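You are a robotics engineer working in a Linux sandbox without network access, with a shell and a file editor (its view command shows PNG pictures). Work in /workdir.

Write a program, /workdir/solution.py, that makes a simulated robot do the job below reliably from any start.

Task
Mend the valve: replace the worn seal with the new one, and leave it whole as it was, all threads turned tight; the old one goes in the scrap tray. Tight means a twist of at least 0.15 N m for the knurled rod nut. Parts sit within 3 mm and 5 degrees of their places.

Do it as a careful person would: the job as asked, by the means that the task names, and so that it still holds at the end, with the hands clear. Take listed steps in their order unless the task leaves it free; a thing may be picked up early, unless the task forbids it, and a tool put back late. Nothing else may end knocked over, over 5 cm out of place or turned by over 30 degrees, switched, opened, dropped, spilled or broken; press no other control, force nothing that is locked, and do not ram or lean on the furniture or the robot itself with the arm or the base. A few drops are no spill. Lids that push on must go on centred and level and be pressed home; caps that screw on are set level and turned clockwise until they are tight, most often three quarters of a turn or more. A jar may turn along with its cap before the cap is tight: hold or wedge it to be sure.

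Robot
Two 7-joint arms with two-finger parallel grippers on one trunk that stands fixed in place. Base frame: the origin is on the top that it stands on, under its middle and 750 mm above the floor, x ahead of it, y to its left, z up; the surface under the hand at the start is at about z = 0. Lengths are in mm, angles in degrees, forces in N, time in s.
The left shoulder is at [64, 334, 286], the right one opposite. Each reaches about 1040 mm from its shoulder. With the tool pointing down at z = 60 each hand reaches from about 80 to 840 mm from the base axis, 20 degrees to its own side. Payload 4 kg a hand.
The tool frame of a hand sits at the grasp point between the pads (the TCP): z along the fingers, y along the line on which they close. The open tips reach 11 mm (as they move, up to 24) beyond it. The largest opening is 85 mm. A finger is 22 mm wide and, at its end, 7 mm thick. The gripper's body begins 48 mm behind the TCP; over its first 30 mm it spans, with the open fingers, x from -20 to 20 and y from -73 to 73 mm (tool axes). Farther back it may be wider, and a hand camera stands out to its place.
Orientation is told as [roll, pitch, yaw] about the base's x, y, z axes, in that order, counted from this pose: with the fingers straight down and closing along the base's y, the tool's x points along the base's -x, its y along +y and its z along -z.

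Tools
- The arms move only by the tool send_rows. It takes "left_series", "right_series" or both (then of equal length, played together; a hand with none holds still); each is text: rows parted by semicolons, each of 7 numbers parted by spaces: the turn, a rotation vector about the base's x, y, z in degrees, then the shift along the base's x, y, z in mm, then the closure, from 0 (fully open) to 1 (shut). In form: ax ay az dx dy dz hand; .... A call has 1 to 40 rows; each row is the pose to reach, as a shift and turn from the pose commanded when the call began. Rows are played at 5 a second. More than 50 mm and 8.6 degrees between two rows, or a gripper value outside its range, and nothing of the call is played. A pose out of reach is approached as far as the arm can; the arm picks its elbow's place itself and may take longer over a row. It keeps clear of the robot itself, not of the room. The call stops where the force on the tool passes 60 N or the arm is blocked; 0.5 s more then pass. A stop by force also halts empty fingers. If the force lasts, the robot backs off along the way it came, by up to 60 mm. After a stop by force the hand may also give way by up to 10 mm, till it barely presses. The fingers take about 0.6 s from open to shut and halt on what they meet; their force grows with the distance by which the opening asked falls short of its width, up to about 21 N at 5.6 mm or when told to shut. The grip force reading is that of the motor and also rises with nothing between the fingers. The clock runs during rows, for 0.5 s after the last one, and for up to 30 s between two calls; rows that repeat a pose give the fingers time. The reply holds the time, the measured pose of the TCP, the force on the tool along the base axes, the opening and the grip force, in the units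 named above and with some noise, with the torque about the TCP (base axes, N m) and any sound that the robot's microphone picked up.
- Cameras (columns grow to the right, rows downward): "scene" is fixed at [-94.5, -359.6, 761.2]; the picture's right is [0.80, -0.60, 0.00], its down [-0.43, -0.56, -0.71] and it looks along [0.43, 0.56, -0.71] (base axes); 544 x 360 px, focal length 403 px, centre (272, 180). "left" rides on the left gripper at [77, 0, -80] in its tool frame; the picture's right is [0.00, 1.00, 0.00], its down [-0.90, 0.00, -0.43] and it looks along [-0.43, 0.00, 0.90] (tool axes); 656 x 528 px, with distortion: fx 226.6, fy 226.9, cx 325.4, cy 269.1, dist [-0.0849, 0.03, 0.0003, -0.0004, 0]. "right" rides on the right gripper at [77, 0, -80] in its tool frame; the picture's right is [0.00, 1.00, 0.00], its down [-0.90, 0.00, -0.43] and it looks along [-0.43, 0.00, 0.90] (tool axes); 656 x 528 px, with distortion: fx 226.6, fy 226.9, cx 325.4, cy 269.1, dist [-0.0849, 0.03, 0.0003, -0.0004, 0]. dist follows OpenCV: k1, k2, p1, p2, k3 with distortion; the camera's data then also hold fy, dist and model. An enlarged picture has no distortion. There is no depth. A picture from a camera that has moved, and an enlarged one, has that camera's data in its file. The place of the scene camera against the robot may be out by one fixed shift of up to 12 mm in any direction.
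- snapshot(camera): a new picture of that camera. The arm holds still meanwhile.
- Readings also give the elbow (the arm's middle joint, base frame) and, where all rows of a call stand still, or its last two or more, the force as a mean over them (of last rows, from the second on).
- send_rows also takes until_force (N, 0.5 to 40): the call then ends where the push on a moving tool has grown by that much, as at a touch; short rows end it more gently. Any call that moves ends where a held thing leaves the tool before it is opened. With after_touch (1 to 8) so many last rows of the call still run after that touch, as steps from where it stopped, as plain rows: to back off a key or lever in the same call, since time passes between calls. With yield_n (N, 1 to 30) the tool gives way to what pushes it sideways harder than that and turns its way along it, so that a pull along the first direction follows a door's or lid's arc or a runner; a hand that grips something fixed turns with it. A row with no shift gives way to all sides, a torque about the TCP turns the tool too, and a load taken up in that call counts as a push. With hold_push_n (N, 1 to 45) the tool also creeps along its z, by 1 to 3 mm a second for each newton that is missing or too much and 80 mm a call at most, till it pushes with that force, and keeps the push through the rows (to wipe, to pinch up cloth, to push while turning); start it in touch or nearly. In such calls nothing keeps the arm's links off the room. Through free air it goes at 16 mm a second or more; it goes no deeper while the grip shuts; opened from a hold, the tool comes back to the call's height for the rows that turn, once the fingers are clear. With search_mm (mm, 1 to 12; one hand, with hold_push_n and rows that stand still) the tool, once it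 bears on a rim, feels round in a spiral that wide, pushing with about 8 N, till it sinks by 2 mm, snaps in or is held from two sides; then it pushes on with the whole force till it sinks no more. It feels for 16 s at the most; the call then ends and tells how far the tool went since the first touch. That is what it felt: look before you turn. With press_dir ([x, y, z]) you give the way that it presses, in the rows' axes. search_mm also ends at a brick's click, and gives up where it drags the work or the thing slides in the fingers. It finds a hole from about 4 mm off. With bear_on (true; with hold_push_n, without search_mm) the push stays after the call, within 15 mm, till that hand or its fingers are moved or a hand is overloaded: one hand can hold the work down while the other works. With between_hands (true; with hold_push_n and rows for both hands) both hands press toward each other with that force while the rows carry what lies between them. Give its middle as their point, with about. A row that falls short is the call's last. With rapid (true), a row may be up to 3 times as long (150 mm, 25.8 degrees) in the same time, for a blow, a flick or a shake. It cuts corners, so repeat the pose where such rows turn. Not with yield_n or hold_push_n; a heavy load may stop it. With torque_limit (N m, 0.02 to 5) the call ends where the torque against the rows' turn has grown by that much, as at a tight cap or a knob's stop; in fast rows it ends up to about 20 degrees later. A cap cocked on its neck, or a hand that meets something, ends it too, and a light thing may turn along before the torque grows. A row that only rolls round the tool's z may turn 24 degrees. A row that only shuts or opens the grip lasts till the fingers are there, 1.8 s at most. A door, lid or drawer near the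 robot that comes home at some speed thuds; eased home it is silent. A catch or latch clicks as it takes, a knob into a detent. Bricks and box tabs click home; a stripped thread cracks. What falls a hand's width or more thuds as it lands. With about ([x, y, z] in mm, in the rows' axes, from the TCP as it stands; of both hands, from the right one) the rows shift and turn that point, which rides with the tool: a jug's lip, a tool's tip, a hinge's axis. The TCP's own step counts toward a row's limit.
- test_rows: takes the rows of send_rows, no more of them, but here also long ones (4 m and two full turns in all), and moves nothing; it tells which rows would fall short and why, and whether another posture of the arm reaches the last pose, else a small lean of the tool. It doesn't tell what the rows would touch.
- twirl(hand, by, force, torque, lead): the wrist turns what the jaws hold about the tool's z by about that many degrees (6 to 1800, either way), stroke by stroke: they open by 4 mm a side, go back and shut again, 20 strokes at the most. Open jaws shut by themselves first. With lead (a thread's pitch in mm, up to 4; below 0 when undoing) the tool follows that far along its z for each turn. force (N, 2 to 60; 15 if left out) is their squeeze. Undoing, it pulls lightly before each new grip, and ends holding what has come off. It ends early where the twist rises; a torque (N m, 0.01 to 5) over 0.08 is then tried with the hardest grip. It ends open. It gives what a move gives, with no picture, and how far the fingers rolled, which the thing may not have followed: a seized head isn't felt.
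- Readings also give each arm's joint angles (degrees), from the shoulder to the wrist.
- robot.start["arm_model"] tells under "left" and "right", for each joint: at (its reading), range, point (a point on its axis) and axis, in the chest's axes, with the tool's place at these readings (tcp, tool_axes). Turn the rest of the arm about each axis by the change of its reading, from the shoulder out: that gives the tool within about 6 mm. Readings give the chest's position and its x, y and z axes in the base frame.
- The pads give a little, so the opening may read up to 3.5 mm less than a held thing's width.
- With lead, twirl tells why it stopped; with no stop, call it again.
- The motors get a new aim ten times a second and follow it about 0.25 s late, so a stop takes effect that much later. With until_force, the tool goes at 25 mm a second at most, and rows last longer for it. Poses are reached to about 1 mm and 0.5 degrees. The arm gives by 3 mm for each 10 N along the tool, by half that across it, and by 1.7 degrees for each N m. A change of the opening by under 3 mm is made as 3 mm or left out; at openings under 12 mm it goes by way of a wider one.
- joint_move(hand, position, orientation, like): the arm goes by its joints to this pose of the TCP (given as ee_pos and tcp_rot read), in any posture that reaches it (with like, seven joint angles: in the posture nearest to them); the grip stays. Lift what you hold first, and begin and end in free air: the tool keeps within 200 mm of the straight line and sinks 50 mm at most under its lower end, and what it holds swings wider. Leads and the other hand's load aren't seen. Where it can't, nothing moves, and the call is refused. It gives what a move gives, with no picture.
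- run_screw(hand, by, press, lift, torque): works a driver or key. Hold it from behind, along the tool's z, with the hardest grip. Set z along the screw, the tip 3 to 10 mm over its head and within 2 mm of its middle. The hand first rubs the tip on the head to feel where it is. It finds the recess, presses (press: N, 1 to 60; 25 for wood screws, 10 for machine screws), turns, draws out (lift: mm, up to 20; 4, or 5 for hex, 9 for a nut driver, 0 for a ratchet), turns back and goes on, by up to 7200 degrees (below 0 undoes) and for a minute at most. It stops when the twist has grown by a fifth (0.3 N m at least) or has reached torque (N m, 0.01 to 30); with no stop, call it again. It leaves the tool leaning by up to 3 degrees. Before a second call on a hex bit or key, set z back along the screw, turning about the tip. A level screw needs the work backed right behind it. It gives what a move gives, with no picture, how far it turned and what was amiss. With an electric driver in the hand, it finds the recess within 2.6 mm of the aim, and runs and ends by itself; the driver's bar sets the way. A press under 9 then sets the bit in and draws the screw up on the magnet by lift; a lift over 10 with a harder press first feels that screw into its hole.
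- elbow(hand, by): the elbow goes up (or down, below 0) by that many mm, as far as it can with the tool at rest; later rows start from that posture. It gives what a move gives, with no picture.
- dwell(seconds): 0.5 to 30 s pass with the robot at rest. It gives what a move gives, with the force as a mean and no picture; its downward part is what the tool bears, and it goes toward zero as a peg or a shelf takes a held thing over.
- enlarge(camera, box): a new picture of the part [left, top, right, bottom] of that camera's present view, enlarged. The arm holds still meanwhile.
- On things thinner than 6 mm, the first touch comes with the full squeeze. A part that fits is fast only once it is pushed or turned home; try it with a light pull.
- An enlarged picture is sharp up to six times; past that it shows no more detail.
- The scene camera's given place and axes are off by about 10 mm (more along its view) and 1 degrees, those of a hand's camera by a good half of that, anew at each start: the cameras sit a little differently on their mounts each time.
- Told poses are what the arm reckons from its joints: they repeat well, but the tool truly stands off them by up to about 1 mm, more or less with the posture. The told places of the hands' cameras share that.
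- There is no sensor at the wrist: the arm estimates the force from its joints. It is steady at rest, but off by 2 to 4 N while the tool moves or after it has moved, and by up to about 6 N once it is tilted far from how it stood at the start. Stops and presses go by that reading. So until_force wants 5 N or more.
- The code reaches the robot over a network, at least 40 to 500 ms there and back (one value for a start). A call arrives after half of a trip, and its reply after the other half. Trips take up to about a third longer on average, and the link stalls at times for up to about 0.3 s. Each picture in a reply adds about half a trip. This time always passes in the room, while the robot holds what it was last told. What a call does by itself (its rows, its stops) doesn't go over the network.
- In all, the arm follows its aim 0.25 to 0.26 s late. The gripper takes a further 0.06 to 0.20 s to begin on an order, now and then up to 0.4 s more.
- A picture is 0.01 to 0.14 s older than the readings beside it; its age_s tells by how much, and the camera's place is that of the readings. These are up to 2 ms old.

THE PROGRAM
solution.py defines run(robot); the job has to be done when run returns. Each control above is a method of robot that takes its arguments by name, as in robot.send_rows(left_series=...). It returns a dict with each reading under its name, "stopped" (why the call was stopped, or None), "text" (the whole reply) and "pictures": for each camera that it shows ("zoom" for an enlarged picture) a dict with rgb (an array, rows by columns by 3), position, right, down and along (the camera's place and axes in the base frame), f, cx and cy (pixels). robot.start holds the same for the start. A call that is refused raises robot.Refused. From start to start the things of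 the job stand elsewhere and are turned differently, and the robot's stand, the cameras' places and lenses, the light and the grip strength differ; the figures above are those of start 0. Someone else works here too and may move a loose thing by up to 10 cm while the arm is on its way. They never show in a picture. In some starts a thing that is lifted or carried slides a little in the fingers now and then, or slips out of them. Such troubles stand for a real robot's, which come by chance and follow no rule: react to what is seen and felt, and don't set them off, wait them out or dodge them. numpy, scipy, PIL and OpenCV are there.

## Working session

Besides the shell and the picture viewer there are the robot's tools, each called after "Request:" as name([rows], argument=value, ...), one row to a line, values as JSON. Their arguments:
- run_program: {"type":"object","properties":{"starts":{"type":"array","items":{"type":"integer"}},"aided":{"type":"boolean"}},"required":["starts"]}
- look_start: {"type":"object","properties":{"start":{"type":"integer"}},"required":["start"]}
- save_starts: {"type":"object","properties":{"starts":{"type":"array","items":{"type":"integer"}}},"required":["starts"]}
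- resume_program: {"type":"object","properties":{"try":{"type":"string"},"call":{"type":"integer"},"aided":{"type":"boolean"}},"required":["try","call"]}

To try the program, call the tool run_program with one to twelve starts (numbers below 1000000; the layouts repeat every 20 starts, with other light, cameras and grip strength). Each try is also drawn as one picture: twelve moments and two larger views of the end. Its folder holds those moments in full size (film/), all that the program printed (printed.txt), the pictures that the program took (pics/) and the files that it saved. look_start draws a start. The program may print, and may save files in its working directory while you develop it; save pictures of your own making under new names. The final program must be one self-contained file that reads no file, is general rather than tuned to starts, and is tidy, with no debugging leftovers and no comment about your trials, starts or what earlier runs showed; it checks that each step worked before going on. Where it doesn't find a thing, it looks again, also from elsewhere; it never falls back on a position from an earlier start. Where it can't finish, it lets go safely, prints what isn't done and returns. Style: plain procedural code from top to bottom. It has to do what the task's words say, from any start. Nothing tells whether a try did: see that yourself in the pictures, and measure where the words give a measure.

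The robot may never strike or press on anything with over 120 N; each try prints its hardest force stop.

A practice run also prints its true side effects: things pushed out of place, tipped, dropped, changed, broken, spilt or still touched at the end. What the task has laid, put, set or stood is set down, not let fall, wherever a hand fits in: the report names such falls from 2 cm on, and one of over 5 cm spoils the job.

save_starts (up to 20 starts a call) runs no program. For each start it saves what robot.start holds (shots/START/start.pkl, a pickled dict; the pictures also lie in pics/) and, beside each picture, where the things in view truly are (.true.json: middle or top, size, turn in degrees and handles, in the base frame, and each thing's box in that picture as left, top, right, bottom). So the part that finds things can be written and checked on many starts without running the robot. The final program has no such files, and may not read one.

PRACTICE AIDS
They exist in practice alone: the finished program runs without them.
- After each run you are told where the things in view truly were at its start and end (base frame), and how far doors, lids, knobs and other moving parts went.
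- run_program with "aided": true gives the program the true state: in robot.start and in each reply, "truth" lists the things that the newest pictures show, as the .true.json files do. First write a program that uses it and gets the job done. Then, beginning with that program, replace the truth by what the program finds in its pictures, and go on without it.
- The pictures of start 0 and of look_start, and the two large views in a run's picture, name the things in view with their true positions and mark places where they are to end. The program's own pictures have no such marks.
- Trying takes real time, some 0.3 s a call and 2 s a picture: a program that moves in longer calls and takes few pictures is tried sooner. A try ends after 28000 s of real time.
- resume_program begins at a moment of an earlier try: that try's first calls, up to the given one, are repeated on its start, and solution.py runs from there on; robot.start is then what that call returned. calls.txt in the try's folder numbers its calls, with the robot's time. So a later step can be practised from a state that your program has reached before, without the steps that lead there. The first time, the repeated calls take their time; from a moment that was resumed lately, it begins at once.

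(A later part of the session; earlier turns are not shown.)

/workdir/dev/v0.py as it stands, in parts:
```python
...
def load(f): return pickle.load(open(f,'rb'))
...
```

```bash
cd /workdir && cat src/h_handle.py
```

```text
# ---------------------------------------------------------------- handling parts

def lose(job, name, pose, why):
    """Notes that a thing has to be looked for near a pose, and breaks off the step."""
    job.where.pop(name, None)
    job.inside.discard(name)
    job.lost[name] = pose
    raise Mishap(f"the {name} {why}")


def hand_at(job, hand, name, pose, opening, turns):
    """The hand's pose at a thing, turned against it by one of turns: where it has room and its wrist is at ease.
    After a mishap it comes from another side if it can."""
    ground, points = slopes(heights(job, without=name)), hand_points(opening)
    poses = [upright(pose[:3, 3] + THINGS[name].grasp * Z, heading(pose) + angle) for angle in turns]
    poses = [pose for pose in poses if abs(twist_of(job, hand, pose)) <= TWIST + 10]
    liked = (0, 50, -50)[job.tries % 3] if len(poses) > 2 else 0
    return max(poses, key=lambda pose: min(clearance(ground, pose, points), 25) - abs(twist_of(job, hand, pose) - liked) / 30)


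def holds(job, hand, name):
    return abs(job.now[hand + "_gripper_width"] - THINGS[name].pinch) < 3.5


def in_fingers(job, hand, name, grip):
    """How a part sits in the fingers, measured from how it should."""
    pose = measured(job, hand)
    spans = [0, 2, 8, 0, 0, 0] if THINGS[name].round else [6, 2, 8, 0, 6, 2]
    seen = look(job, hand, name, pose @ grip, spans, pose[:3, :3], hidden=True)
    if seen is None:
        raise Mishap(f"the {name} does not sit right in the fingers")
    return np.linalg.inv(pose) @ seen


def take_hold(job, hand, name, pose):
    job.held, job.holder, job.grip = name, hand, np.linalg.inv(measured(job, hand)) @ pose
    job.where.pop(name, None)
    job.inside.discard(name)
    job.grip = in_fingers(job, hand, name, job.grip)


def pick(job, hand, name):
    """Measures a part on the table from above, then goes down and grips it."""
    item, pose = THINGS[name], job.where[name]
    set_jaws(job, hand, min(85, item.pinch + 16))
    grasp = hand_at(job, hand, name, pose, job.opening[hand], range(0, 360, 15 if item.round else 180))
    travel(job, hand, at_height(grasp, LOOK))
    seen = look(job, hand, name, pose, [6, 6, 0, 0, 0, 0 if item.round else 6])
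    if seen is None:
        lose(job, name, pose, "is not where it was")
    job.where[name] = seen
    grasp = upright(seen[:3, 3] + item.grasp * Z, heading(grasp) + heading(seen) - heading(pose))
    travel(job, hand, at_height(grasp, 70))
    if feel_to(job, hand, grasp[2, 3], 8, 5):
        lose(job, name, seen, "has something in the way of the fingers")
    set_jaws(job, hand, 0)
    if not holds(job, hand, name):
        lose(job, name, seen, "is not between the fingers")
    take_hold(job, hand, name, seen)


def let_go(job, hand):
    """Opens the fingers round the part and draws them up."""
    name, job.held = job.held, None
    set_jaws(job, hand, THINGS[name].pinch + 10)
    glide(job, hand, at_height(job.aim[hand], LOOK))


def set_down(job, hand, goal):
    """Carries the held part to a pose of the hand, and lowers it until it stands."""
    name, floor = job.held, goal[2, 3] - THINGS[job.held].grasp
    travel(job, hand, at_height(goal, goal[2, 3] + 48))
    touched = feel_to(job, hand, goal[2, 3] + 14, 8, 5) or feel_to(job, hand, goal[2, 3] - 6, 6, 1.5)
    if not touched or measured(job, hand)[2, 3] > goal[2, 3] + 11:
        job.room = np.maximum(job.room, 40 * covered(goal, 0, 0, 40))
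        raise Mishap(f"the {name} found no level footing")
    pose = measured(job, hand) @ job.grip
    job.where[name] = upright([*pose[:2, 3], floor], heading(pose))
    let_go(job, hand)


def free_places(tops, radius, near):
    """Places on the mat, in front of the robot, with that much room round them: the nearest first."""
    floor = floor_points(CELL)
    places = floor[(ndimage.distance_transform_edt(tops == 0) * CELL > radius) & (floor[..., 0] > 60)]
    return places[np.argsort(np.linalg.norm(places - near, axis=1))]


def park(job, hand, hands, twists=(0, -30, 30, -60, 60, -85, 85)):
    """Sets the held part down on a free patch of the mat, near the valve and in reach of those hands."""
    item, tops, start = THINGS[job.held], heights(job), job.aim[hand]
    ground, points = slopes(tops), hand_points(item.pinch + 16)
    low = max(free_level(job, hand, start, start, ground) + 5, 170)
    for room, margin, ceiling, count in ((35, 25, low, 400), (35, 10, HIGH, None), (15, 5, HIGH, None)):
        places = [place for place in free_places(tops, item.size[:2].max() / 2 + room, job.where["valve"][:3, 3])
                  if all(reaches(job, each, place, 20) for each in hands)]
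        for place, twist in itertools.product(places[:count], twists):
            goal = hand_pose(job, hand, place + item.grasp * Z, twist)
            if clearance(ground, goal, points) > margin and free_level(job, hand, start, goal, ground) <= ceiling:
                return set_down(job, hand, goal)
    raise Mishap(f"there is no free place for the {job.held}")


def fetch(job, hand, name):
    """Picks a part up from the table; the other hand passes it over first if it lies out of reach."""
    if not reaches(job, hand, job.where[name][:3, 3]):
        helper = hand_for(job, job.where[name][:3, 3])
        pick(job, helper, name)
        park(job, helper, HANDS)
    pick(job, hand, name)


# ---------------------------------------------------------------- parts that have fallen

def righting_lean(item, grip, most):
    """The hand's lean about its y, up to most, that brings a held part nearest to upright, and the tilt then left."""
    leans = np.radians(np.arange(-30, TIPPING + 1, 2).clip(-most, most))
    up = grip[2, 2] * np.cos(leans) - grip[0, 2] * np.sin(leans)
    tilts = np.arccos((np.abs(up) if item.either_way else up).clip(-1, 1))
    best = np.argmin(tilts + 0.3 * np.abs(leans))
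    return np.degrees([leans[best], tilts[best]])


def open_places(job, hand, points, lean):
    """Poses at which the leaning hand brings its lowest point down on the mat, with room for it and for the forearm.
    First come those that both hands reach, from the valve outwards."""
    tops, lean = heights(job), frame([0, 0, 0], turn(Y, lean))
    ground, level = slopes(tops), -carry_points(lean, points)[:, 2].min()
    places = [place for place in free_places(tops, 60, job.where["valve"][:3, 3])[job.tries::3] if reaches(job, hand, place, 40)]
    for place in sorted(places, key=lambda place: not all(reaches(job, each, place, 20) for each in HANDS)):
        for twist in (-45, 45, 0, -20, 20, -70, 70):
            goal = hand_pose(job, hand, place + level * Z, twist) @ lean
            forearm = np.linspace(wrist_of(goal) - 60 * Z, [*job.shoulder[hand], 750], 12)[:6]
            if (reaches(job, hand, wrist_of(goal), 10) and abs(twist_of(job, hand, goal)) < 120
                    and min(clearance(ground, goal, points), clearance(ground, np.eye(4), forearm)) > 10):
                yield goal


def grasps(job, name, pose, spread):
    """Ways to take a part however it lies, the best first: hand, opening and the hand's pose. A good one has room,
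    meets the part squarely and can bring it upright. spread shuffles them, so that a failed one is not repeated."""
    item, obstacles, ground, ranked = THINGS[name], boxes(job), slopes(job.room), []
    most = {hand: TIPPING * (next(open_places(job, hand, hand_points(50), TIPPING), None) is not None) for hand in HANDS}
    solid = carry_points(pose, item.solid[::3, 0])
    for yaw, lean, hold, depth in itertools.product(range(0, 360, 6), LEANS, range(len(item.holds)), (17, 21)):
        axes, point = turn(Z, yaw) @ turn(Y, lean), carry_points(pose, item.holds[hold])
        across = np.abs(axes[:, 1] @ pose[:3, :3])
        skew = min(across[2], np.hypot(*across[:2])) if item.round else np.linalg.norm(np.sort(across)[:2])
        local = (solid - point) @ axes
        back = max(depth, local[:, 2].max() - 15)
        sides = local[(np.abs(local[:, 0]) < 15) & (local[:, 2] > back - 26), 1]
        if skew > 0.6 or len(sides) < 10 or np.ptp(sides) > 77:
            continue
        opening = np.ptp(sides) + 8
        grasp, points = frame(point + axes @ [-3, (sides.min() + sides.max()) / 2, back], axes), hand_points(opening)
        grasp[2, 3] += max(0, footing(job, point) + 2 - carry_points(grasp, points)[:, 2].min())
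        room = min(gap(obstacles, carry_points(grasp, points)), clearance(ground, grasp, points), 8)
        cost = 20 * skew + abs(lean) / 15 + 3 * (hold > 0) + depth / 3 - room - min(room, 0) + job.chance.normal(0, spread)
        for hand in HANDS:
            twist, tilt = abs(twist_of(job, hand, grasp)), righting_lean(item, np.linalg.inv(grasp) @ pose, most[hand])[1]
            if twist < 165 and reaches(job, hand, wrist_of(grasp), -10):
                ranked.append((cost + tilt / 10 + twist / 60 + (hand != job.main), hand, opening, grasp))
    return [way[1:] for way in sorted(ranked, key=lambda way: way[0])]


def take_up(job, name, pose, spread):
    """Grips a part however it lies. It counts as held if the fingers close on about its width."""
    clear_hands(job)
    for hand, opening, grasp in grasps(job, name, pose, spread)[:200:5]:
        if can_travel(job, hand, grasp):
            break
    else:
        raise Mishap(f"the {name} lies out of reach")
    set_jaws(job, hand, opening)
    travel(job, hand, at_height(grasp, grasp[2, 3] + 50))
    feel_to(job, hand, grasp[2, 3], 8, 4)
    set_jaws(job, hand, 0)
    if max(5, opening - 22) < job.now[hand + "_gripper_width"] < opening - 2:
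        job.held, job.holder, job.grip = name, hand, np.linalg.inv(measured(job, hand)) @ pose


def landings(job, hand):
    """Poses at which to set the held part down: as nearly upright as can be, and carried no higher than need be."""
    start, ground = job.aim[hand], slopes(heights(job))
    for most in (TIPPING, 40, 0):
        lean = righting_lean(THINGS[job.held], job.grip, most)[0]
        goals = itertools.islice(open_places(job, hand, laden_points(job, hand), lean), 0, 120, 3)
        yield from sorted(goals, key=lambda goal: max(150, free_level(job, hand, start, goal, ground)) // 50)[:15]


def lay_down(job, hand):
    """Lifts the held part, however it sits in the fingers, and sets it down in the open. One that sticks is left."""
    start = job.aim[hand]
    level = raised(job, hand, start, min(200, free_level(job, hand, start, start, slopes(heights(job)))))[2, 3]
    if level > start[2, 3] and feel_to(job, hand, level, 25, 4):
        return
    goal = next((goal for goal in landings(job, hand) if can_travel(job, hand, goal)), None)
    if goal is None:
        raise Mishap(f"there is no room to set the {job.held} down")
    travel(job, hand, at_height(goal, goal[2, 3] + 50))
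    if not feel_to(job, hand, goal[2, 3] + 12, 8, 5):
        feel_to(job, hand, goal[2, 3] - 3, 7, 2)


def free_hands(job):
    """Sets down what is still held, and takes both hands up and aside."""
    if job.held:
        hand = job.holder
        set_jaws(job, hand, 0)
        if job.now[hand + "_gripper_width"] > 5:
            lay_down(job, hand)
        job.lost[job.held], job.held = measured(job, hand) @ job.grip, None
    for hand in HANDS:
        if job.aim[hand][2, 3] < LOOK - 10 or job.opening[hand] == 0:
            set_jaws(job, hand, min(85, job.now[hand + "_gripper_width"] + 10))
    clear_hands(job)


def put_right(job, name):
    """Finds a lost part. Till it stands upright with room round it, it is taken up and set down in the open."""
    item = THINGS[name]
    for moves in range(8):
        pose = job.lost[name] = find(job, name)
        place = carry_points(pose, item.holds[0])
        standing = upright([*place[:2], footing(job, place)], heading(pose))
        if pose[2, 2] > np.cos(np.radians(10)) and abs(pose[2, 3] - standing[2, 3]) < 5:
            hand = hand_for(job, place)
            grasp = hand_at(job, hand, name, standing, item.pinch + 16, range(0, 360, 15 if item.round else 180))
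            roomy = clearance(slopes(heights(job)), grasp, hand_points(item.pinch + 16)) > 3
            if moves or (roomy and standing[2, 3] == 0 and reaches(job, hand, place)):
                job.where[name] = standing
                return
        take_up(job, name, pose, min(2.0, 0.5 * (moves // 2 + job.tries - 1)))
        free_hands(job)
    raise Mishap(f"the {name} does not stay upright")


# ---------------------------------------------------------------- working on the valve

def over_seat(job, name):
    """The main hand's pose at a part in the valve: its fingers stay clear of the rods."""
    return hand_at(job, job.main, name, seat_of(job, name), 0, (0, 180))


def height_in_valve(job, name, about, span):
    """How far above its seat a part sits."""
    seat = seat_of(job, name)
    seen = look(job, job.main, name, at_height(seat, seat[2, 3] + about), [0, 0, span, 0, 0, 0], grain=0.8, hidden=True)
    if seen is None and job.held:
        raise Mishap(f"the {name} is not in line with its place")
    if seen is None:
        lose(job, name, seat, "does not show in its place")
    return seen[2, 3] - seat[2, 3]


def reach_in(job, name, pose):
    """Comes down round a part in the valve with open fingers. Gives the part's height over its seat."""
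    hand, item = job.main, THINGS[name]
    travel(job, hand, at_height(pose, LOOK))
    height = height_in_valve(job, name, 3, 6)
    if feel_to(job, hand, item.seat[2] + max(height, 0) + item.grasp, 8, 5):
        lose(job, name, seat_of(job, name), "has something in the way of the fingers")
    return height


def grip_in_valve(job, name, opening=0.0):
    set_jaws(job, job.main, opening)
    if not holds(job, job.main, name):
        lose(job, name, seat_of(job, name), "is not between the fingers")


def in_seat(job, name):
    """Tells by sight and by feel whether a lost part has fallen back into its place in the valve."""
    set_jaws(job, job.main, THINGS[name].pinch + 16)
    try:
        reach_in(job, name, over_seat(job, name))
        grip_in_valve(job, name)
        job.inside.add(name)
    except Mishap:
        job.inside.discard(name)
    set_jaws(job, job.main, THINGS[name].pinch + 16)
    rise(job, job.main)
    return name in job.inside


def draw_off(job, name):
    """Grips a part in the valve and draws it up off the rods."""
    hand, item, seat = job.main, THINGS[name], seat_of(job, name)
    set_jaws(job, hand, item.pinch + 16)
    height = reach_in(job, name, over_seat(job, name))
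    grip_in_valve(job, name)
    take_hold(job, hand, name, at_height(seat, seat[2, 3] + height))
    if feel_to(job, hand, ROD_TOP + 19 + item.grasp, 40, 4):
        raise Mishap(f"the {name} sticks")


def lower_into(job, name, goal, rest):
    """Threads the held part onto the rods, the needle or the bore, down to rest above its seat."""
    hand, item = job.main, THINGS[name]
    goal = frame(goal[:3, 3] - goal[:3, :3] @ (job.grip[:3, 3] * [1, 1, 0]), goal[:3, :3])
    travel(job, hand, at_height(goal, ROD_TOP + 19 + item.grasp))
    grip = in_fingers(job, hand, name, job.grip)
    if np.linalg.norm((grip - job.grip)[:3, 3]) > 0.9 or np.linalg.norm((grip - job.grip)[:3, 2]) > np.radians(1.5):
        raise Mishap(f"the {name} has slid in the fingers")
    level = item.seat[2] + rest + item.grasp
    glide(job, hand, at_height(goal, item.grasp + 8 + (ROD_TOP if name != "new seal" else NEEDLE_TOP)))
    for searching in (False, True):
        if searching:
            play(job, hand, [job.aim[hand]] * 5, hold_push_n=10, search_mm=4)
        else:
            feel_to(job, hand, level - 4, 12, 1.5)
        higher = measured(job, hand)[2, 3] - level
        if higher < 1.3 or higher < 12 and height_in_valve(job, name, rest + higher / 2, higher / 2 + 1) < rest + 1.3:
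            return
    raise Mishap(f"the {name} does not go on")


def insert(job, name):
    fetch(job, job.main, name)
    goal = over_seat(job, name)
    if not THINGS[name].round:
        goal = upright(goal[:3, 3], heading(goal) - wrap(2 * heading(job.grip)) / 2)
    lower_into(job, name, goal, 0)
    job.inside.add(name)
    let_go(job, job.main)


def stroke(job, name, way, rise=0.0, **options):
    """Turns the main hand through its whole range about a nut's rod, anticlockwise (way 1) or clockwise (-1)."""
    start, centre = job.aim[job.main], seat_of(job, name)[:3, 3]
    poses = [upright(centre + rise * share * Z, 2 * TWIST * way * share) @ frame(-centre) @ start
             for share in [*np.linspace(0, 1, 21), 1]]
    play(job, job.main, poses, **options)


def unscrew(job, name):
    """Turns a nut off, stroke by stroke, until a light pull lifts it."""
    hand, seat = job.main, seat_of(job, name)
    set_jaws(job, hand, NUT_OPENING)
    height = reach_in(job, name, hand_pose(job, hand, seat[:3, 3], -TWIST))
    for _ in range(int(THREAD / LEAD) + 6):
        grip_in_valve(job, name)
        stroke(job, name, 1, LEAD)
        height = height_in_valve(job, name, height + LEAD, 2)
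        if height > THREAD - 0.8:
            start, pull = job.aim[hand], job.now[hand + "_wrist_force"][2]
            play(job, hand, [at_height(start, start[2, 3] + 3.5)] * 3)
            if job.now[hand + "_wrist_force"][2] > pull - 4.5:
                return take_hold(job, hand, name, at_height(seat, seat[2, 3] + height + 3.5))
            play(job, hand, [start])
        set_jaws(job, hand, NUT_OPENING)
        stroke(job, name, -1)
    raise Mishap(f"the {name} does not come off")


def start_nut(job, name):
    """Sets a nut on its rod and turns it in under a light push."""
    fetch(job, job.main, name)
    lower_into(job, name, hand_pose(job, job.main, seat_of(job, name)[:3, 3], TWIST), THREAD)
    stroke(job, name, -1, -LEAD, hold_push_n=6)
    job.held = None
    job.inside.add(name)
    set_jaws(job, job.main, NUT_OPENING)
    glide(job, job.main, at_height(job.aim[job.main], LOOK))


def tighten(job, name):
    """Turns a nut down until it is on the cover and has stood still while the pads slipped round it."""
    hand, item, seat = job.main, THINGS[name], seat_of(job, name)
    set_jaws(job, hand, NUT_OPENING)
    levels = [reach_in(job, name, hand_pose(job, hand, seat[:3, 3], TWIST))]
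    for _ in range(int(THREAD / LEAD) + 8):
        grip_in_valve(job, name, NUT_SQUEEZE)
        if job.now[hand + "_grip_force"] < 24:
            grip_in_valve(job, name)
        stroke(job, name, -1, -np.clip(levels[-1], 0, LEAD))
        levels.append(height_in_valve(job, name, levels[-1], 2))
        set_jaws(job, hand, NUT_OPENING)
        if len(levels) > 3 and levels[-3] - levels[-1] < 0.6 * LEAD:
            if levels[-1] < 1.2:
                return glide(job, hand, at_height(job.aim[hand], LOOK))
            if levels[-4] - levels[-1] < 0.6 * LEAD:
                break
        stroke(job, name, 1, seat[2, 3] + max(levels[-1], 0) + item.grasp - job.aim[hand][2, 3])
    raise Mishap(f"the {name} does not go down its thread")
```

```bash
cd /workdir && cat dev/hook.py dev/x_drop.py dev/v0.py dev/drops.sh dev/lg.sh dev/lg2.sh dev/ed.py
```

```text
# ======== development logging
import pickle as _pk, traceback as _tb, time as _time
_L = dict(n=0, log=None, truth={}, job=None)
def _f(v, n=1): return ' '.join('%.*f' % (n, x) for x in np.ravel(v))
def _log(*a):
    if _L['log'] is None: _L['log'] = open('log.txt', 'w')
    _L['log'].write(' '.join(str(x) for x in a) + '\n'); _L['log'].flush()
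def _pose(P): return 'None' if P is None else '%s y%.1f t%.1f' % (_f(P[:3, 3], 2), heading(P), np.degrees(np.arccos(np.clip(P[2, 2], -1, 1))))
_ask = ask
def ask(job, control, **kw):
    _L['job'] = job
    r = _ask(job, control, **kw); _L['n'] += 1; N = job.now
    if control == 'test_rows': _log(_L['n'], 'test', r['text'][:300].replace('\n', ' ')); return r
    if control in ('snapshot', 'enlarge'):
        pic = r['pictures']['zoom' if control == 'enlarge' else kw['camera']]
        T = [(t['name'], t['centre'], t['yaw'], t['tilt']) for t in r.get('truth', []) if 'centre' in t]
        _L['T'] = T
        d = dict(pic); d['rgb'] = cv2.imencode('.jpg', pic['rgb'][..., ::-1], [1, 93])[1]
        _pk.dump({'pic': d, 'hand': kw['camera'], 'mount': job.mount[kw['camera']], 'truth': T, 'pose': measured(job, kw['camera']), 'where': dict(job.where), 'held': job.held, 'grip': job.grip}, open('p%04d.pkl' % _L['n'], 'wb'))
        _log(_L['n'], control, kw['camera'])
    else:
        h = kw.get('hand') or ('right' if 'right_series' in kw else 'left')
        _L['hand'] = h
        extra = [l for l in r['text'].split('\n') if not l.startswith(('left_', 'right_', 'chest', 'time_s', 'left joints', 'right joints'))]
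        _log(_L['n'], control[:4], h[0], *['%s=%s' % (k[:6], v) for k, v in kw.items() if 'series' not in k and control != 'joint_move'], 't%.0f' % N['time_s'], '|', _f(N[h + '_ee_pos']), '|', _f(N[h + '_tcp_rot']), 'F', _f(N[h + '_wrist_force']), 'Tz', N[h + '_torque'][2], 'w', N[h + '_gripper_width'], N[h + '_grip_force'], 'q', _f(N[h + '_joint angles'][0:7:2], 0), *[e[:170] for e in extra])
    return r
_fit = fit_shape
def fit_shape(view, shape, pose, *a, **k):
    P, q = _fit(view, shape, pose, *a, **k); _log('     fit', _pose(pose), '->', _pose(P), 'q%.2f' % q); return P, q
_look = look
def look(job, hand, name, *a, **k):
    P = _look(job, hand, name, *a, **k)
    key = name.split()[-1] if 'seal' not in name else name
    _log('     look', name, 'OK' if P is not None else 'NONE', [t[1:] for t in _L['T'] if key in t[0]] or ''); return P
def _trace(fn, loud):
    def g(job, *a, **k):
        txt = ' '.join([fn.__name__] + [x for x in a if isinstance(x, str)])
        _log('>>', txt)
        if loud: print('%d t%.0f %s;' % (_L['n'], job.now['time_s'], txt), end=' ')
        r = fn(job, *a, **k)
        if fn.__name__ == 'calibrate': _log('   mount', _f(job.mount[a[0]][:3, 3], 2), 'valve', _pose(job.where['valve']))
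        if fn.__name__ == 'examine': _log('     seen at', _f(a[1], 0), ':', _f(carry_points(r[0], THINGS[a[0]].size[2] / 2 * Z), 0), 'tilt %.0f s%.2f' % (np.degrees(np.arccos(np.clip(r[0][2, 2], -1, 1))), r[1]), [(_f(t[1], 0), round(t[3])) for t in _L['T'] if (a[0].split()[-1] if 'seal' not in a[0] else a[0]) in t[0]])
        if fn.__name__ == 'find' and a[0] in job.lost: _log('## SEEN', a[0], _f(carry_points(np.linalg.inv(job.where['valve']) @ r, THINGS[a[0]].size[2] / 2 * Z), 0), 't%.0f' % np.degrees(np.arccos(np.clip(r[2, 2], -1, 1))))
        if fn.__name__ == 'take_up': _log('## TOOK', job.holder[0] if job.held else 'MISS', 'w%.0f' % job.now[_L['hand'] + '_gripper_width'], 'lean%.0f' % np.degrees(np.arcsin(-job.aim[_L['hand']][2, 0])))
        if fn.__name__ == 'take_hold': _log('   grip', _pose(job.grip))
        return r
    g.__name__ = fn.__name__
    return g
for _n in ('find', 'calibrate', 'survey', 'pick', 'park', 'take_hold', 'lower_into', 'unscrew', 'take_off', 'scrap', 'put_on', 'tighten', 'start_nut', 'insert', 'draw_off', 'recover', 'free_hands', 'examine', 'take_up', 'lay_down', 'in_seat', 'put_right'):
    if _n in globals(): globals()[_n] = _trace(globals()[_n], False)
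_init = Mishap.__init__
def _minit(self, *a):
    _init(self, *a); _log('!! MISHAP', *a); print('[call %d]' % _L['n'], end=' ')
Mishap.__init__ = _minit
FAILURES = (Mishap,)
_run = run
def run(robot):
    try: _run(robot)
    except Exception as e:
        _log(_tb.format_exc()); print('EXC', repr(e)[:200])
    print('END calls', _L['n'], 't', _L['job'].now['time_s'], 'main', _L['job'].main)


# ======== experiment: drops at random moments of a carry
import random as _rnd
_D = dict(rows=None, n=0, p=0.9, armed=False, limit=16)
_play = play
def play(job, hand, poses, **options):
    moving = np.linalg.norm(poses[-1][:3, 3] - job.aim[hand][:3, 3]) > 2
    if job.held and hand == job.holder and _D['rows'] is not None and moving and 'hold_push_n' not in options:
        step = 1 if 'until_force' not in options else 0.35
        if _D['rows'] < len(poses) * step:
            k = int(_D['rows'] / step); _D['rows'] = None; _D['n'] += 1; name = job.held
            poses = list(poses[:k + 4]); key = hand + '_series'
            rows = series(job, hand, poses)[key].split('; ')
            rows = rows[:k] + [' '.join(r.split()[:6] + ['%.3f' % max(0, 1 - (THINGS[name].pinch + 14) / 85)]) for r in rows[k:]]
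            rel = (np.linalg.inv(job.where['valve']) @ poses[min(k, len(poses) - 1)])[:3, 3]
            ask(job, 'send_rows', **{key: '; '.join(rows + rows[-1:])}, **options); job.aim[hand] = measured(job, hand)
            _log('## DROP', _D['n'], name, 'at', _f(rel, 0), 'base', _f(job.aim[hand][:3, 3], 0))
            if job.aim[hand][2, 3] > 140: set_jaws(job, hand, 0)
            else: job.opening[hand] = THINGS[name].pinch + 14
            raise Mishap('forced drop')
        _D['rows'] -= len(poses) * step
    return _play(job, hand, poses, **options)
_take = take_hold
def take_hold(job, hand, name, pose):
    _take(job, hand, name, pose); _D['rows'] = None
    if _D['armed'] and _rnd.random() < _D['p']: _D['rows'] = _rnd.choice([_rnd.uniform(2, 8), _rnd.uniform(8, 24)]); _D['armed'] = False
_recover = recover
def recover(job):
    names = list(job.lost) + ([job.held] if job.held else [])
    _recover(job)
    for n in names: _log('## FOUND', n, 'inside' if n in job.inside else 'ok' if n in job.where else '?')
def _nut(job, name):
    fetch(job, job.main, name) if name not in job.inside else take_off(job, name)
    if job.held:
        travel(job, job.main, at_height(hand_pose(job, job.main, seat_of(job, name)[:3, 3], TWIST), 146)); park(job, job.main, [job.main])
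_find = find
class _Stop(Exception): pass
_survey = survey
def survey(job):
    _D['surveys'] = _D.get('surveys', 0) + 1
    if job.lost and _D['surveys'] > 1: raise Mishap('not to be found (short)')
    _survey(job)
def find(job, name):
    _D['surveys'] = 0
    try: return _find(job, name)
    except Mishap as m:
        if 'not to be found' in str(m):
            _log('## UNFOUND', name)
            for tw in (-90, 0, 90):
                travel(job, job.main, hand_pose(job, job.main, job.where['valve'][:3, 3] + 220 * Z, tw)); close_up(job, job.main, job.where['valve'][:3, 3] + 40 * Z, 110)
                _log('## TRUTH', _L['T'])
            raise _Stop(name)
        raise
def run(robot):
    job = begin(robot); _rnd.seed(int(robot.start['left_ee_pos'][0] * 10) + int(_time.time()))
    global print
    say = print; print = lambda *a, **k: None
    try:
        steps = [(get_ready, 'things'), (take_off, 'first nut'), (take_off, 'second nut')]
        cycle = [(_nut, 'first nut'), (take_off, 'cover'), (take_off, 'piston'), (_nut, 'second nut'), (take_off, 'barrel'), (take_off, 'worn seal'), (put_on, 'new seal'), (_nut, 'first nut'), (put_on, 'barrel'), (put_on, 'piston'), (put_on, 'cover')]
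        steps += cycle + [(s, {'worn seal': 'new seal', 'new seal': 'worn seal'}.get(n, n)) for s, n in cycle]
        dead = set()
        for step, name in steps:
            if name in dead or (step is put_on and 'barrel' in dead and name in ('piston', 'cover')): continue
            _D['armed'] = True; n0 = _L['n']
            try: ok = attempt(job, step, name)
            except _Stop as e: ok = False; name = e.args[0]
            if not ok:
                say('FAILED', step.__name__, name, n0, _L['n']); _log('## FAILED', name); dead.add(name); job.lost.clear(); _D['armed'] = False; _D['rows'] = None
                if step is get_ready or len(dead) > 2: break
                free_hands(job)
            if _D['n'] >= _D['limit'] or job.now['time_s'] > 2600: break
    except Exception as e:
        _log(_tb.format_exc()); say('EXC', repr(e)[:200])
    say('drops', _D['n'])
import glob,pickle,sys,time
for f in sorted(glob.glob('/workdir/src/*.py')): exec(compile(open(f).read(),f,'exec'))
def load(f): return pickle.load(open(f,'rb'))
def ortho(view,pose,half,res=0.1):
    g=np.arange(-half[0],half[0],res); h=np.arange(-half[1],half[1],res)
    P=np.stack([*np.meshgrid(g,h),np.zeros((len(h),len(g)))],-1)
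    return sample(view['rgb'],project(view,carry_points(pose,P)))
def overlay(view,shape,pose,col=(255,0,255),img=None):
    im=view['rgb'].copy() if img is None else img
    p,n=seen_edges(view,shape,pose)
    for u in project(view,p): cv2.circle(im,(int(u[0]*16),int(u[1]*16)),14,col,-1,cv2.LINE_AA,4)
    return im
def mosaic(ims,cols,f='/tmp/m.png',sc=1):
    h=max(i.shape[0] for i in ims); w=max(i.shape[1] for i in ims)
    W=np.zeros((h*((len(ims)+cols-1)//cols),w*cols,3),np.uint8)
    for k,i in enumerate(ims): W[h*(k//cols):h*(k//cols)+i.shape[0],w*(k%cols):w*(k%cols)+i.shape[1]]=i
    cv2.imwrite(f,cv2.resize(W,None,fx=sc,fy=sc,interpolation=cv2.INTER_AREA)[...,::-1])
def radial(view,pose,rs):
    out=[]
    for r in rs:
        sh=ring(2*r,[0,0,0],1); p,n=seen_edges(view,sh,pose)
        out.append(edge_response(edge_field(view),project(view,p)[None],n).mean())
    return np.array(out)
def mapimg(t,sc=4):
    im=cv2.applyColorMap((np.sqrt(t.clip(0,320)/320)*255).astype(np.uint8),cv2.COLORMAP_TURBO)[::-1,::-1,::-1]
    return cv2.resize(im,None,fx=sc,fy=sc,interpolation=cv2.INTER_NEAREST)
def pk(run,n):
    d=load(glob.glob(f'/workdir/runs/{run}/p{n:04d}.pkl')[0]); d['pic']['rgb']=np.ascontiguousarray(cv2.imdecode(d['pic']['rgb'],1)[...,::-1])
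    d['view']=make_view(d['pic'],d['pose']@d['mount']); return d
def rebuild(run,n):
    """job as it stood at picture n"""
    ns=[int(l.split()[0]) for l in open(f'/workdir/runs/{run}/calls.txt') if 'snapshot' in l][:8]
    have=sorted(int(f[-8:-4]) for f in glob.glob(f'/workdir/runs/{run}/p*.pkl'))
    n=max(k for k in have if k<=n); d=pk(run,n)
    cal=90
    job=SimpleNamespace(inside=set(),lost={},main='left',chance=np.random.default_rng(0),now={'left_gripper_width':30,'right_gripper_width':30},where=dict(pk(run,max(k for k in have if k<=cal+6))['where']),mount={},survey=[],shoulder={'left':np.array([64,334.]),'right':np.array([64,-334.])},held=None,tries=0,opening={'left':0,'right':0},aim={})
    for k in [k for k in have if k<cal+6]:
        e=load(f'/workdir/runs/{run}/p{k:04d}.pkl'); job.mount[e['hand']]=e['mount']
    for k in ns:
        e=pk(run,k); job.survey.append((e['hand'],e['pose'],e['pic']))
    map_room(job); job.where=dict(d['where']); job.aim[d['hand']]=d['pose']; job.hand=d['hand']; job.held=d['held']; job.grip=d['grip']
    return job
#!/bin/bash
# compact story of the drops in a run
awk '{ if ($1 ~ /^[0-9]+$/) n=$1 }
/^## DROP/ {sub(/^## DROP/,""); sub(/ base.*/,""); printf "\n[%d]%s:", n, $0}
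/^## FOUND/ {printf " =%s", $NF}
/^## SEEN/ {printf " S(%s %s %s %s)", $(NF-3), $(NF-2), $(NF-1), $NF}
/^## TOOK/ {printf " T%d(%s %s %s)", n, $3, $4, $5}
/^## UNFOUND/ {printf " UNFOUND@%d", n}
/^## FAILED/ {printf " **FAILED@%d**", n}
/^Traceback/ {printf " TRACEBACK@%d", n}
/^!! MISHAP/ && !/forced drop|not to be found/ {s=$0; sub(/^!! MISHAP (the )?/,"",s); sub(/(first|second) nut |stopped in row/,"",s); if (s!=last) printf " !%d:%s", n, substr(s,1,46); else printf " !"; last=s}
END {print ""}' /workdir/runs/$1/log.txt
#!/bin/bash
# lg.sh run from to : compact log between call numbers
awk -v a=$2 -v b=$3 '{ if ($1 ~ /^[0-9]+$/) n=$1; if (n>=a && n<=b && $2!="enlarge" && $2!="snapshot") print }' /workdir/runs/$1/log.txt | sed -E 's/ q [-0-9]+ [-0-9]+ [-0-9]+ ([-0-9]+)/ j7 \1/; s/ Tz [-0-9.]+//; s/stopped in row ([0-9]+) \([a-z]+ hand\)/STOP\1/; s/send //; s/ t0.0//g; s/^ +/  /' | cut -c1-${4:-150}
#!/bin/bash
/workdir/dev/lg.sh $1 $2 $3 ${4:-140} | grep -v "^  fit\|>> \(free_hands\|recover\|examine\|stand_up\)" | sed -E 's/STOP([0-9]+): the force.*/STOP\1/'
def sub(p,a,b,n=1):
    p='/workdir/'+p; s=open(p).read(); assert a in s,(p,a); open(p,'w').write(s.replace(a,b) if n==0 else s.replace(a,b,n))
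def cut(p,a,b,new):
    p='/workdir/'+p; s=open(p).read(); i=s.index(a); j=s.index(b,i) if b else len(s); open(p,'w').write(s[:i]+new+s[j:])
```

```bash
cd /workdir && ls runs/020_start31 | grep -v "^p[0-9]" ; dev/drops.sh 020_start31 | cut -c1-420; grep -n "STOP\|stopped" runs/020_start31/log.txt | grep -v "until_" | cut -c1-260 | head -20
```

```text
calls.txt
film
film.png
log.txt
pics
printed.txt
solution.py

[141] 1 first nut at 82 2 144: S(110 18 7 t180) T171(l w21 lean-30) S(-256 170 11 t90) T241(l w21 lean0) S(-267 121 7 t0) =ok
[323] 2 second nut at -1 4 143: S(-3 3 97 t3) T357(l w21 lean-0) S(71 -102 7 t0) =ok
[394] 3 first nut at 51 2 146: S(53 1 17 t90) T424(l w21 lean0) S(-268 155 7 t0) =ok
[475] 4 cover at -167 95 146: S(-153 100 8 t0) T503(l w44 lean0) S(259 61 8 t0) =ok
[535] 5 piston at -0 -0 140: =inside
[574] 6 second nut at 10 -27 146: !585:does not show in its place UNFOUND@711 **FAILED@720**
[733] 7 barrel at -13 13 151: S(-75 99 14 t180) T762(r w44 lean-30) S(261 160 35 t90) T799(r w44 lean40) S(295 150 14 t0) =ok
[831] 8 worn seal at -0 0 134: =inside
[874] 9 new seal at -98 70 73: S(-98 72 7 t0) =ok
[917] 10 first nut at 56 2 146: S(158 20 7 t180) T946(l w22 lean-0) S(-397 179 11 t90) T983(l w22 lean-15) S(-275 157 7 t0) =ok
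[1033] 11 barrel at 0 0 169: !1044:barrel does not show in its place S(187 -68 26 t90) T1074(l w75 lean-0) S(-269 160 14 t0) =ok
[1131] 12 piston at 0 -0 132: =inside
[1162] 13 cover at -0 -0 116: !1163:left hand stopped:  3 (left hand): the held th =inside
1711:1163 send l t2602 | 240.7 70.7 114.2 | 0.0 0.0 90.0 F -1.3 1.0 -0.6 Tz -0.03 w 0.0 23.5 q 27 -36 23 11 stopped in row 3 (left hand): the held thing left the tool; the commanded pose is now the measured one
1712:!! MISHAP the left hand stopped: stopped in row 3 (left hand): the held thing left the tool; the commanded pose is now the measured one
```

```bash
cd /workdir && cat > /tmp/tt.py <<'E'
import sys,glob,pickle,numpy as np
run=sys.argv[1]; keys=sys.argv[2:]
last={}
for f in sorted(glob.glob(f'/workdir/runs/{run}/p*.pkl')):
    d=pickle.load(open(f,'rb'))
    for n,c,y,t in d['truth']:
        if any(k in n for k in keys):
            c=np.array(c)
            if n not in last or np.linalg.norm(c-last[n][0])>1.0 or abs(y-last[n][1])>1:
                print(f[-8:-4],n,c,y,t,'prev seen',last.get(n,(0,0,0))[2])
                last[n]=[c,y,f[-8:-4]]
            last[n][2]=f[-8:-4]
E
for r in 020_start31 020_start27 020_start29 020_start28 020_start32; do echo $r; python3 /tmp/tt.py $r leaflet tray; done
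```

```text
020_start31
0010 valve leaflet [486.  68. 133.] -99.0 0 prev seen 0
0012 scrap tray [ 175. -152.   20.] -129.0 0 prev seen 0
0779 valve leaflet [518.  50. 133.] -96.0 0 prev seen 0731
1044 scrap tray [ 178. -222.   20.] -142.0 0 prev seen 1031
020_start27
0008 valve leaflet [485. -18. 133.] -84.0 0 prev seen 0
0012 scrap tray [ 285. -161.   20.] -74.0 0 prev seen 0
0666 valve leaflet [490. -20. 133.] -85.0 0 prev seen 0655
0733 valve leaflet [493. -21. 133.] -86.0 0 prev seen 0676
020_start29
0008 valve leaflet [505. -33. 133.] -98.0 0 prev seen 0
0012 scrap tray [ 261. -170.   20.] -72.0 0 prev seen 0
0830 valve leaflet [510. -34. 133.] -98.0 0 prev seen 0817
020_start28
0008 scrap tray [ 267. -295.   20.] -106.0 0 prev seen 0
0008 valve leaflet [509. -17. 133.] -111.0 0 prev seen 0
020_start32
0010 valve leaflet [563.  91. 133.] -77.0 0 prev seen 0
0012 scrap tray [ 301. -184.   20.] -58.0 0 prev seen 0
```

```bash
cd /workdir && dev/lg2.sh 020_start31 731 782 170; echo; dev/lg2.sh 020_start31 1028 1046 170
```

```text
  look barrel OK [([240.0, 72.0, 60.0], -90.0, 0)]
  grip -0.09 -0.01 -32.42 y179.8 t0.2
732 l until_=40 t1619 | 240.2 72.1 150.8 | 0.0 0.0 90.1 F -1.6 1.4 -4.2 w 43.9 30.8 j7 17
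>> park left
733 l t1620 | 288.8 127.2 151.0 | -0.2 0.0 122.3 F -2.1 0.0 -0.7 w 57.8 0.2 j7 3
## DROP 7 barrel at -13 13 151 base 289 127 151
734 l t1622 | 288.7 127.0 150.9 | -0.2 0.0 122.3 F -2.0 0.0 -0.7 w 0.0 24.9 j7 3
!! MISHAP forced drop
735 l t1623 | 288.7 127.0 150.9 | -0.2 0.0 122.3 F -2.2 0.0 -0.8 w 0.0 24.8 j7 3
736 l t1625 | 288.7 127.0 150.9 | -0.2 0.0 122.3 F -2.0 0.0 -0.7 w 9.9 0.0 j7 3
737 l t1627 | 288.2 126.8 400.3 | -0.2 0.0 122.2 F -1.2 0.5 0.5 w 9.9 0.1 j7 17
738 r t1628 | 369.9 -499.7 399.7 | 0.0 -0.1 151.4 F -0.9 1.2 -1.1 w 85.1 0.0 j7 1
739 l t1629 | 288.4 126.8 400.2 | -0.2 0.0 122.2 F -1.1 0.4 0.5 w 9.9 0.2 j7 17
740 join l t1632 | 369.6 500.3 399.5 | 0.3 -0.1 -151.3 F -2.2 1.1 -1.2 w 9.9 0.1 j7 0
>> put_right barrel
>> find barrel
741 l t1637 | 288.7 127.4 399.5 | 0.0 0.1 48.3 F -1.0 0.7 -0.2 w 9.9 0.1 j7 91
743 l t1640 | 288.4 127.1 399.9 | 0.0 -0.2 138.5 F -1.2 0.3 -1.2 w 9.9 0.0 j7 1
745 l t1643 | 288.8 127.6 399.8 | 0.3 -0.1 -131.4 F -1.9 1.8 0.1 w 9.9 0.0 j7 -89
747 l t1646 | 270.8 153.0 400.0 | -0.1 0.0 164.9 F -0.7 0.9 -0.7 w 9.9 0.1 j7 -21
749 l t1656 | 339.2 147.2 399.9 | -0.2 0.1 -98.0 F -1.4 0.4 -0.2 w 9.9 0.1 j7 -117
750 l t1659 | 338.4 147.5 149.8 | -0.1 0.1 -98.0 F -0.6 1.5 0.5 w 9.9 0.0 j7 -129
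  seen at 336 152 0 : 339 148 14 tilt 180 s0.94 []
## SEEN barrel -75 99 14 t180
>> take_up barrel
752 l t1672 | 338.7 147.5 399.9 | 0.0 0.0 -98.1 F -2.1 -0.5 -0.2 w 9.9 0.0 j7 -117
753 r t1673 | 369.9 -499.7 399.7 | 0.0 -0.1 151.4 F -0.8 1.3 -0.8 w 85.1 0.1 j7 1
754 l t1674 | 338.9 147.6 400.7 | -0.1 0.0 -98.1 F -3.1 0.7 -0.2 w 9.9 0.1 j7 -117
755 join l t1681 | 370.4 499.5 400.0 | 0.1 0.0 -151.0 F -1.5 -0.2 -0.3 w 9.9 0.1 j7 -0
756 test every row is in reach
757 r t1684 | 369.9 -499.7 399.7 | 0.0 -0.1 151.4 F -0.9 1.3 -0.9 w 54.5 0.1 j7 1
758 r t1693 | 442.2 -16.3 268.8 | 0.2 -22.8 -105.7 F 1.3 2.8 0.9 w 54.5 0.0 j7 19
759 r t1696 | 335.9 158.2 226.8 | 0.0 -30.2 -72.2 F 1.2 3.0 1.3 w 54.5 0.1 j7 34
760 r t1698 | 335.4 157.7 78.0 | 0.0 -29.8 -71.9 F 0.3 2.4 -0.6 w 54.5 0.0 j7 25
761 r until_=8 t1702 | 335.6 158.0 28.2 | 0.0 -29.8 -71.9 F 1.6 0.7 0.6 w 54.5 0.1 j7 24
762 r t1703 | 335.6 158.2 28.3 | 0.1 -29.8 -71.9 F 0.8 0.2 1.2 w 43.9 30.9 j7 24
## TOOK r w44 lean-30
763 r t1704 | 335.6 158.2 28.3 | 0.1 -29.8 -71.9 F 0.8 0.4 1.3 w 43.9 30.4 j7 24
>> lay_down right
764 r until_=25 t1706 | 335.5 157.7 36.5 | 0.0 -29.7 -71.9 F -0.1 1.3 -1.3 w 43.9 30.4 j7 24
765 test every row is in reach
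766 r t1708 | 336.1 158.0 227.8 | 0.1 -29.8 -71.8 F 0.6 2.9 0.0 w 43.9 30.7 j7 35
767 r t1717 | 525.4 -78.6 326.2 | -0.2 29.2 -83.4 F -0.3 -2.0 -3.2 w 43.9 31.2 j7 68
768 r t1723 | 399.9 -210.2 390.0 | -0.9 68.0 -91.5 F -0.1 -0.3 -4.0 w 43.9 30.5 j7 98
769 r t1726 | 399.6 -209.4 96.4 | 0.1 67.9 -90.5 F -0.6 -1.6 -4.0 w 43.9 31.0 j7 120
770 r until_=8 t1728 | 399.9 -210.1 59.1 | 0.1 67.9 -90.5 F -3.2 -1.9 -4.0 w 43.9 30.8 j7 122
771 r until_=7 t1730 | 400.6 -209.8 45.8 | -0.4 68.0 -90.9 F -0.3 -1.3 -0.9 w 43.9 30.7 j7 124
772 r t1733 | 400.5 -209.7 45.9 | -0.1 68.0 -90.7 F -1.0 -1.4 -3.5 w 53.5 0.0 j7 124
773 l t1734 | 370.3 499.4 400.0 | 0.1 0.0 -151.0 F -1.5 -0.2 -0.3 w 9.9 0.0 j7 -0
774 r t1735 | 400.3 -209.7 200.4 | -0.1 67.9 -90.6 F -1.3 -0.6 -2.2 w 53.5 0.1 j7 113
775 r t1744 | 400.4 -209.7 400.5 | 0.0 0.3 -44.8 F 2.0 1.1 -0.7 w 53.5 0.0 j7 98
776 r t1745 | 400.3 -209.7 400.5 | 0.0 0.3 -44.8 F 2.0 1.1 -0.8 w 53.5 0.0 j7 98
777 join r t1750 | 370.1 -500.2 399.7 | -0.1 -0.1 151.1 F 1.2 1.4 -0.3 w 53.5 0.1 j7 -0
>> find barrel
778 l t1756 | 358.9 -143.3 399.2 | 0.2 0.0 32.2 F -1.6 1.0 1.9 w 9.9 0.1 j7 79
780 l t1759 | 359.6 -143.5 400.1 | 0.1 0.1 122.4 F -1.6 1.8 -0.2 w 9.9 0.1 j7 -8
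782 l t1763 | 359.8 -143.5 400.4 | 0.0 -0.1 -147.9 F -0.6 0.3 -0.6 w 9.9 0.1 j7 -93

1028 l t2301 | 390.4 -223.3 69.9 | -0.1 -0.1 88.3 F -0.9 1.5 -0.1 w 60.1 0.0 j7 14
1029 l until_=8 t2304 | 390.2 -222.9 32.1 | -0.1 -0.1 88.3 F -1.0 2.7 -0.3 w 60.1 0.0 j7 13
1030 l t2305 | 390.0 -222.8 32.1 | -0.1 -0.1 88.3 F -1.1 2.0 0.0 w 43.9 31.1 j7 13
>> take_hold left barrel
  look barrel OK [([390.0, -223.0, 14.0], 88.0, 0)]
  grip 0.23 0.01 -31.93 y0.0 t0.1
>> lower_into barrel
1032 l t2308 | 390.0 -222.7 169.7 | -0.1 -0.1 88.3 F -1.9 1.6 -2.2 w 43.9 31.1 j7 17
1033 l t2311 | 240.0 71.7 169.1 | 0.1 0.1 89.9 F -1.5 0.2 -0.5 w 57.8 0.0 j7 10
## DROP 11 barrel at 0 0 169 base 240 72 169
1034 l t2312 | 240.0 71.9 168.9 | 0.1 0.1 90.3 F -1.8 0.3 -0.9 w 0.0 24.6 j7 10
!! MISHAP forced drop
1035 l t2314 | 240.0 71.9 168.9 | 0.1 0.1 90.3 F -1.8 0.3 -0.9 w 0.0 25.4 j7 10
1036 l t2315 | 240.0 71.9 168.9 | 0.1 0.1 90.3 F -1.8 0.3 -0.8 w 9.9 0.0 j7 10
1037 l t2317 | 240.2 72.3 400.6 | 0.1 0.1 90.3 F -1.5 2.3 -0.4 w 9.9 0.1 j7 32
1038 r t2318 | 369.8 -500.1 399.7 | -0.1 0.0 151.4 F 1.3 2.3 -0.5 w 9.9 0.1 j7 1
1039 l t2319 | 240.2 72.2 400.6 | 0.2 0.1 90.2 F -1.5 2.2 -0.4 w 9.9 0.1 j7 32
1040 join l t2323 | 370.2 500.2 399.6 | 0.2 -0.1 -151.5 F -0.9 -0.1 -0.6 w 9.9 0.0 j7 0
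>> in_seat barrel
1041 l t2324 | 370.1 500.1 399.5 | 0.2 -0.1 -151.1 F -1.2 0.7 0.0 w 60.4 0.1 j7 -0
1042 l t2328 | 239.6 72.0 400.4 | 0.1 0.0 89.8 F -0.5 1.7 -0.7 w 60.4 0.1 j7 35
1043 l t2330 | 239.5 72.2 149.9 | 0.0 0.0 90.1 F -0.3 2.0 0.6 w 60.4 0.1 j7 16
  look barrel NONE [([172.0, -115.0, 22.0], -177.0, 90)]
!! MISHAP the barrel does not show in its place
1045 l t2332 | 239.6 72.3 150.1 | -0.1 0.0 90.1 F -0.5 2.0 0.6 w 60.4 0.0 j7 16
1046 l t2334 | 239.2 72.0 399.9 | -0.1 0.1 90.0 F -0.9 2.3 -0.9 w 60.4 0.1 j7 34
>> put_right barrel
>> find barrel
```

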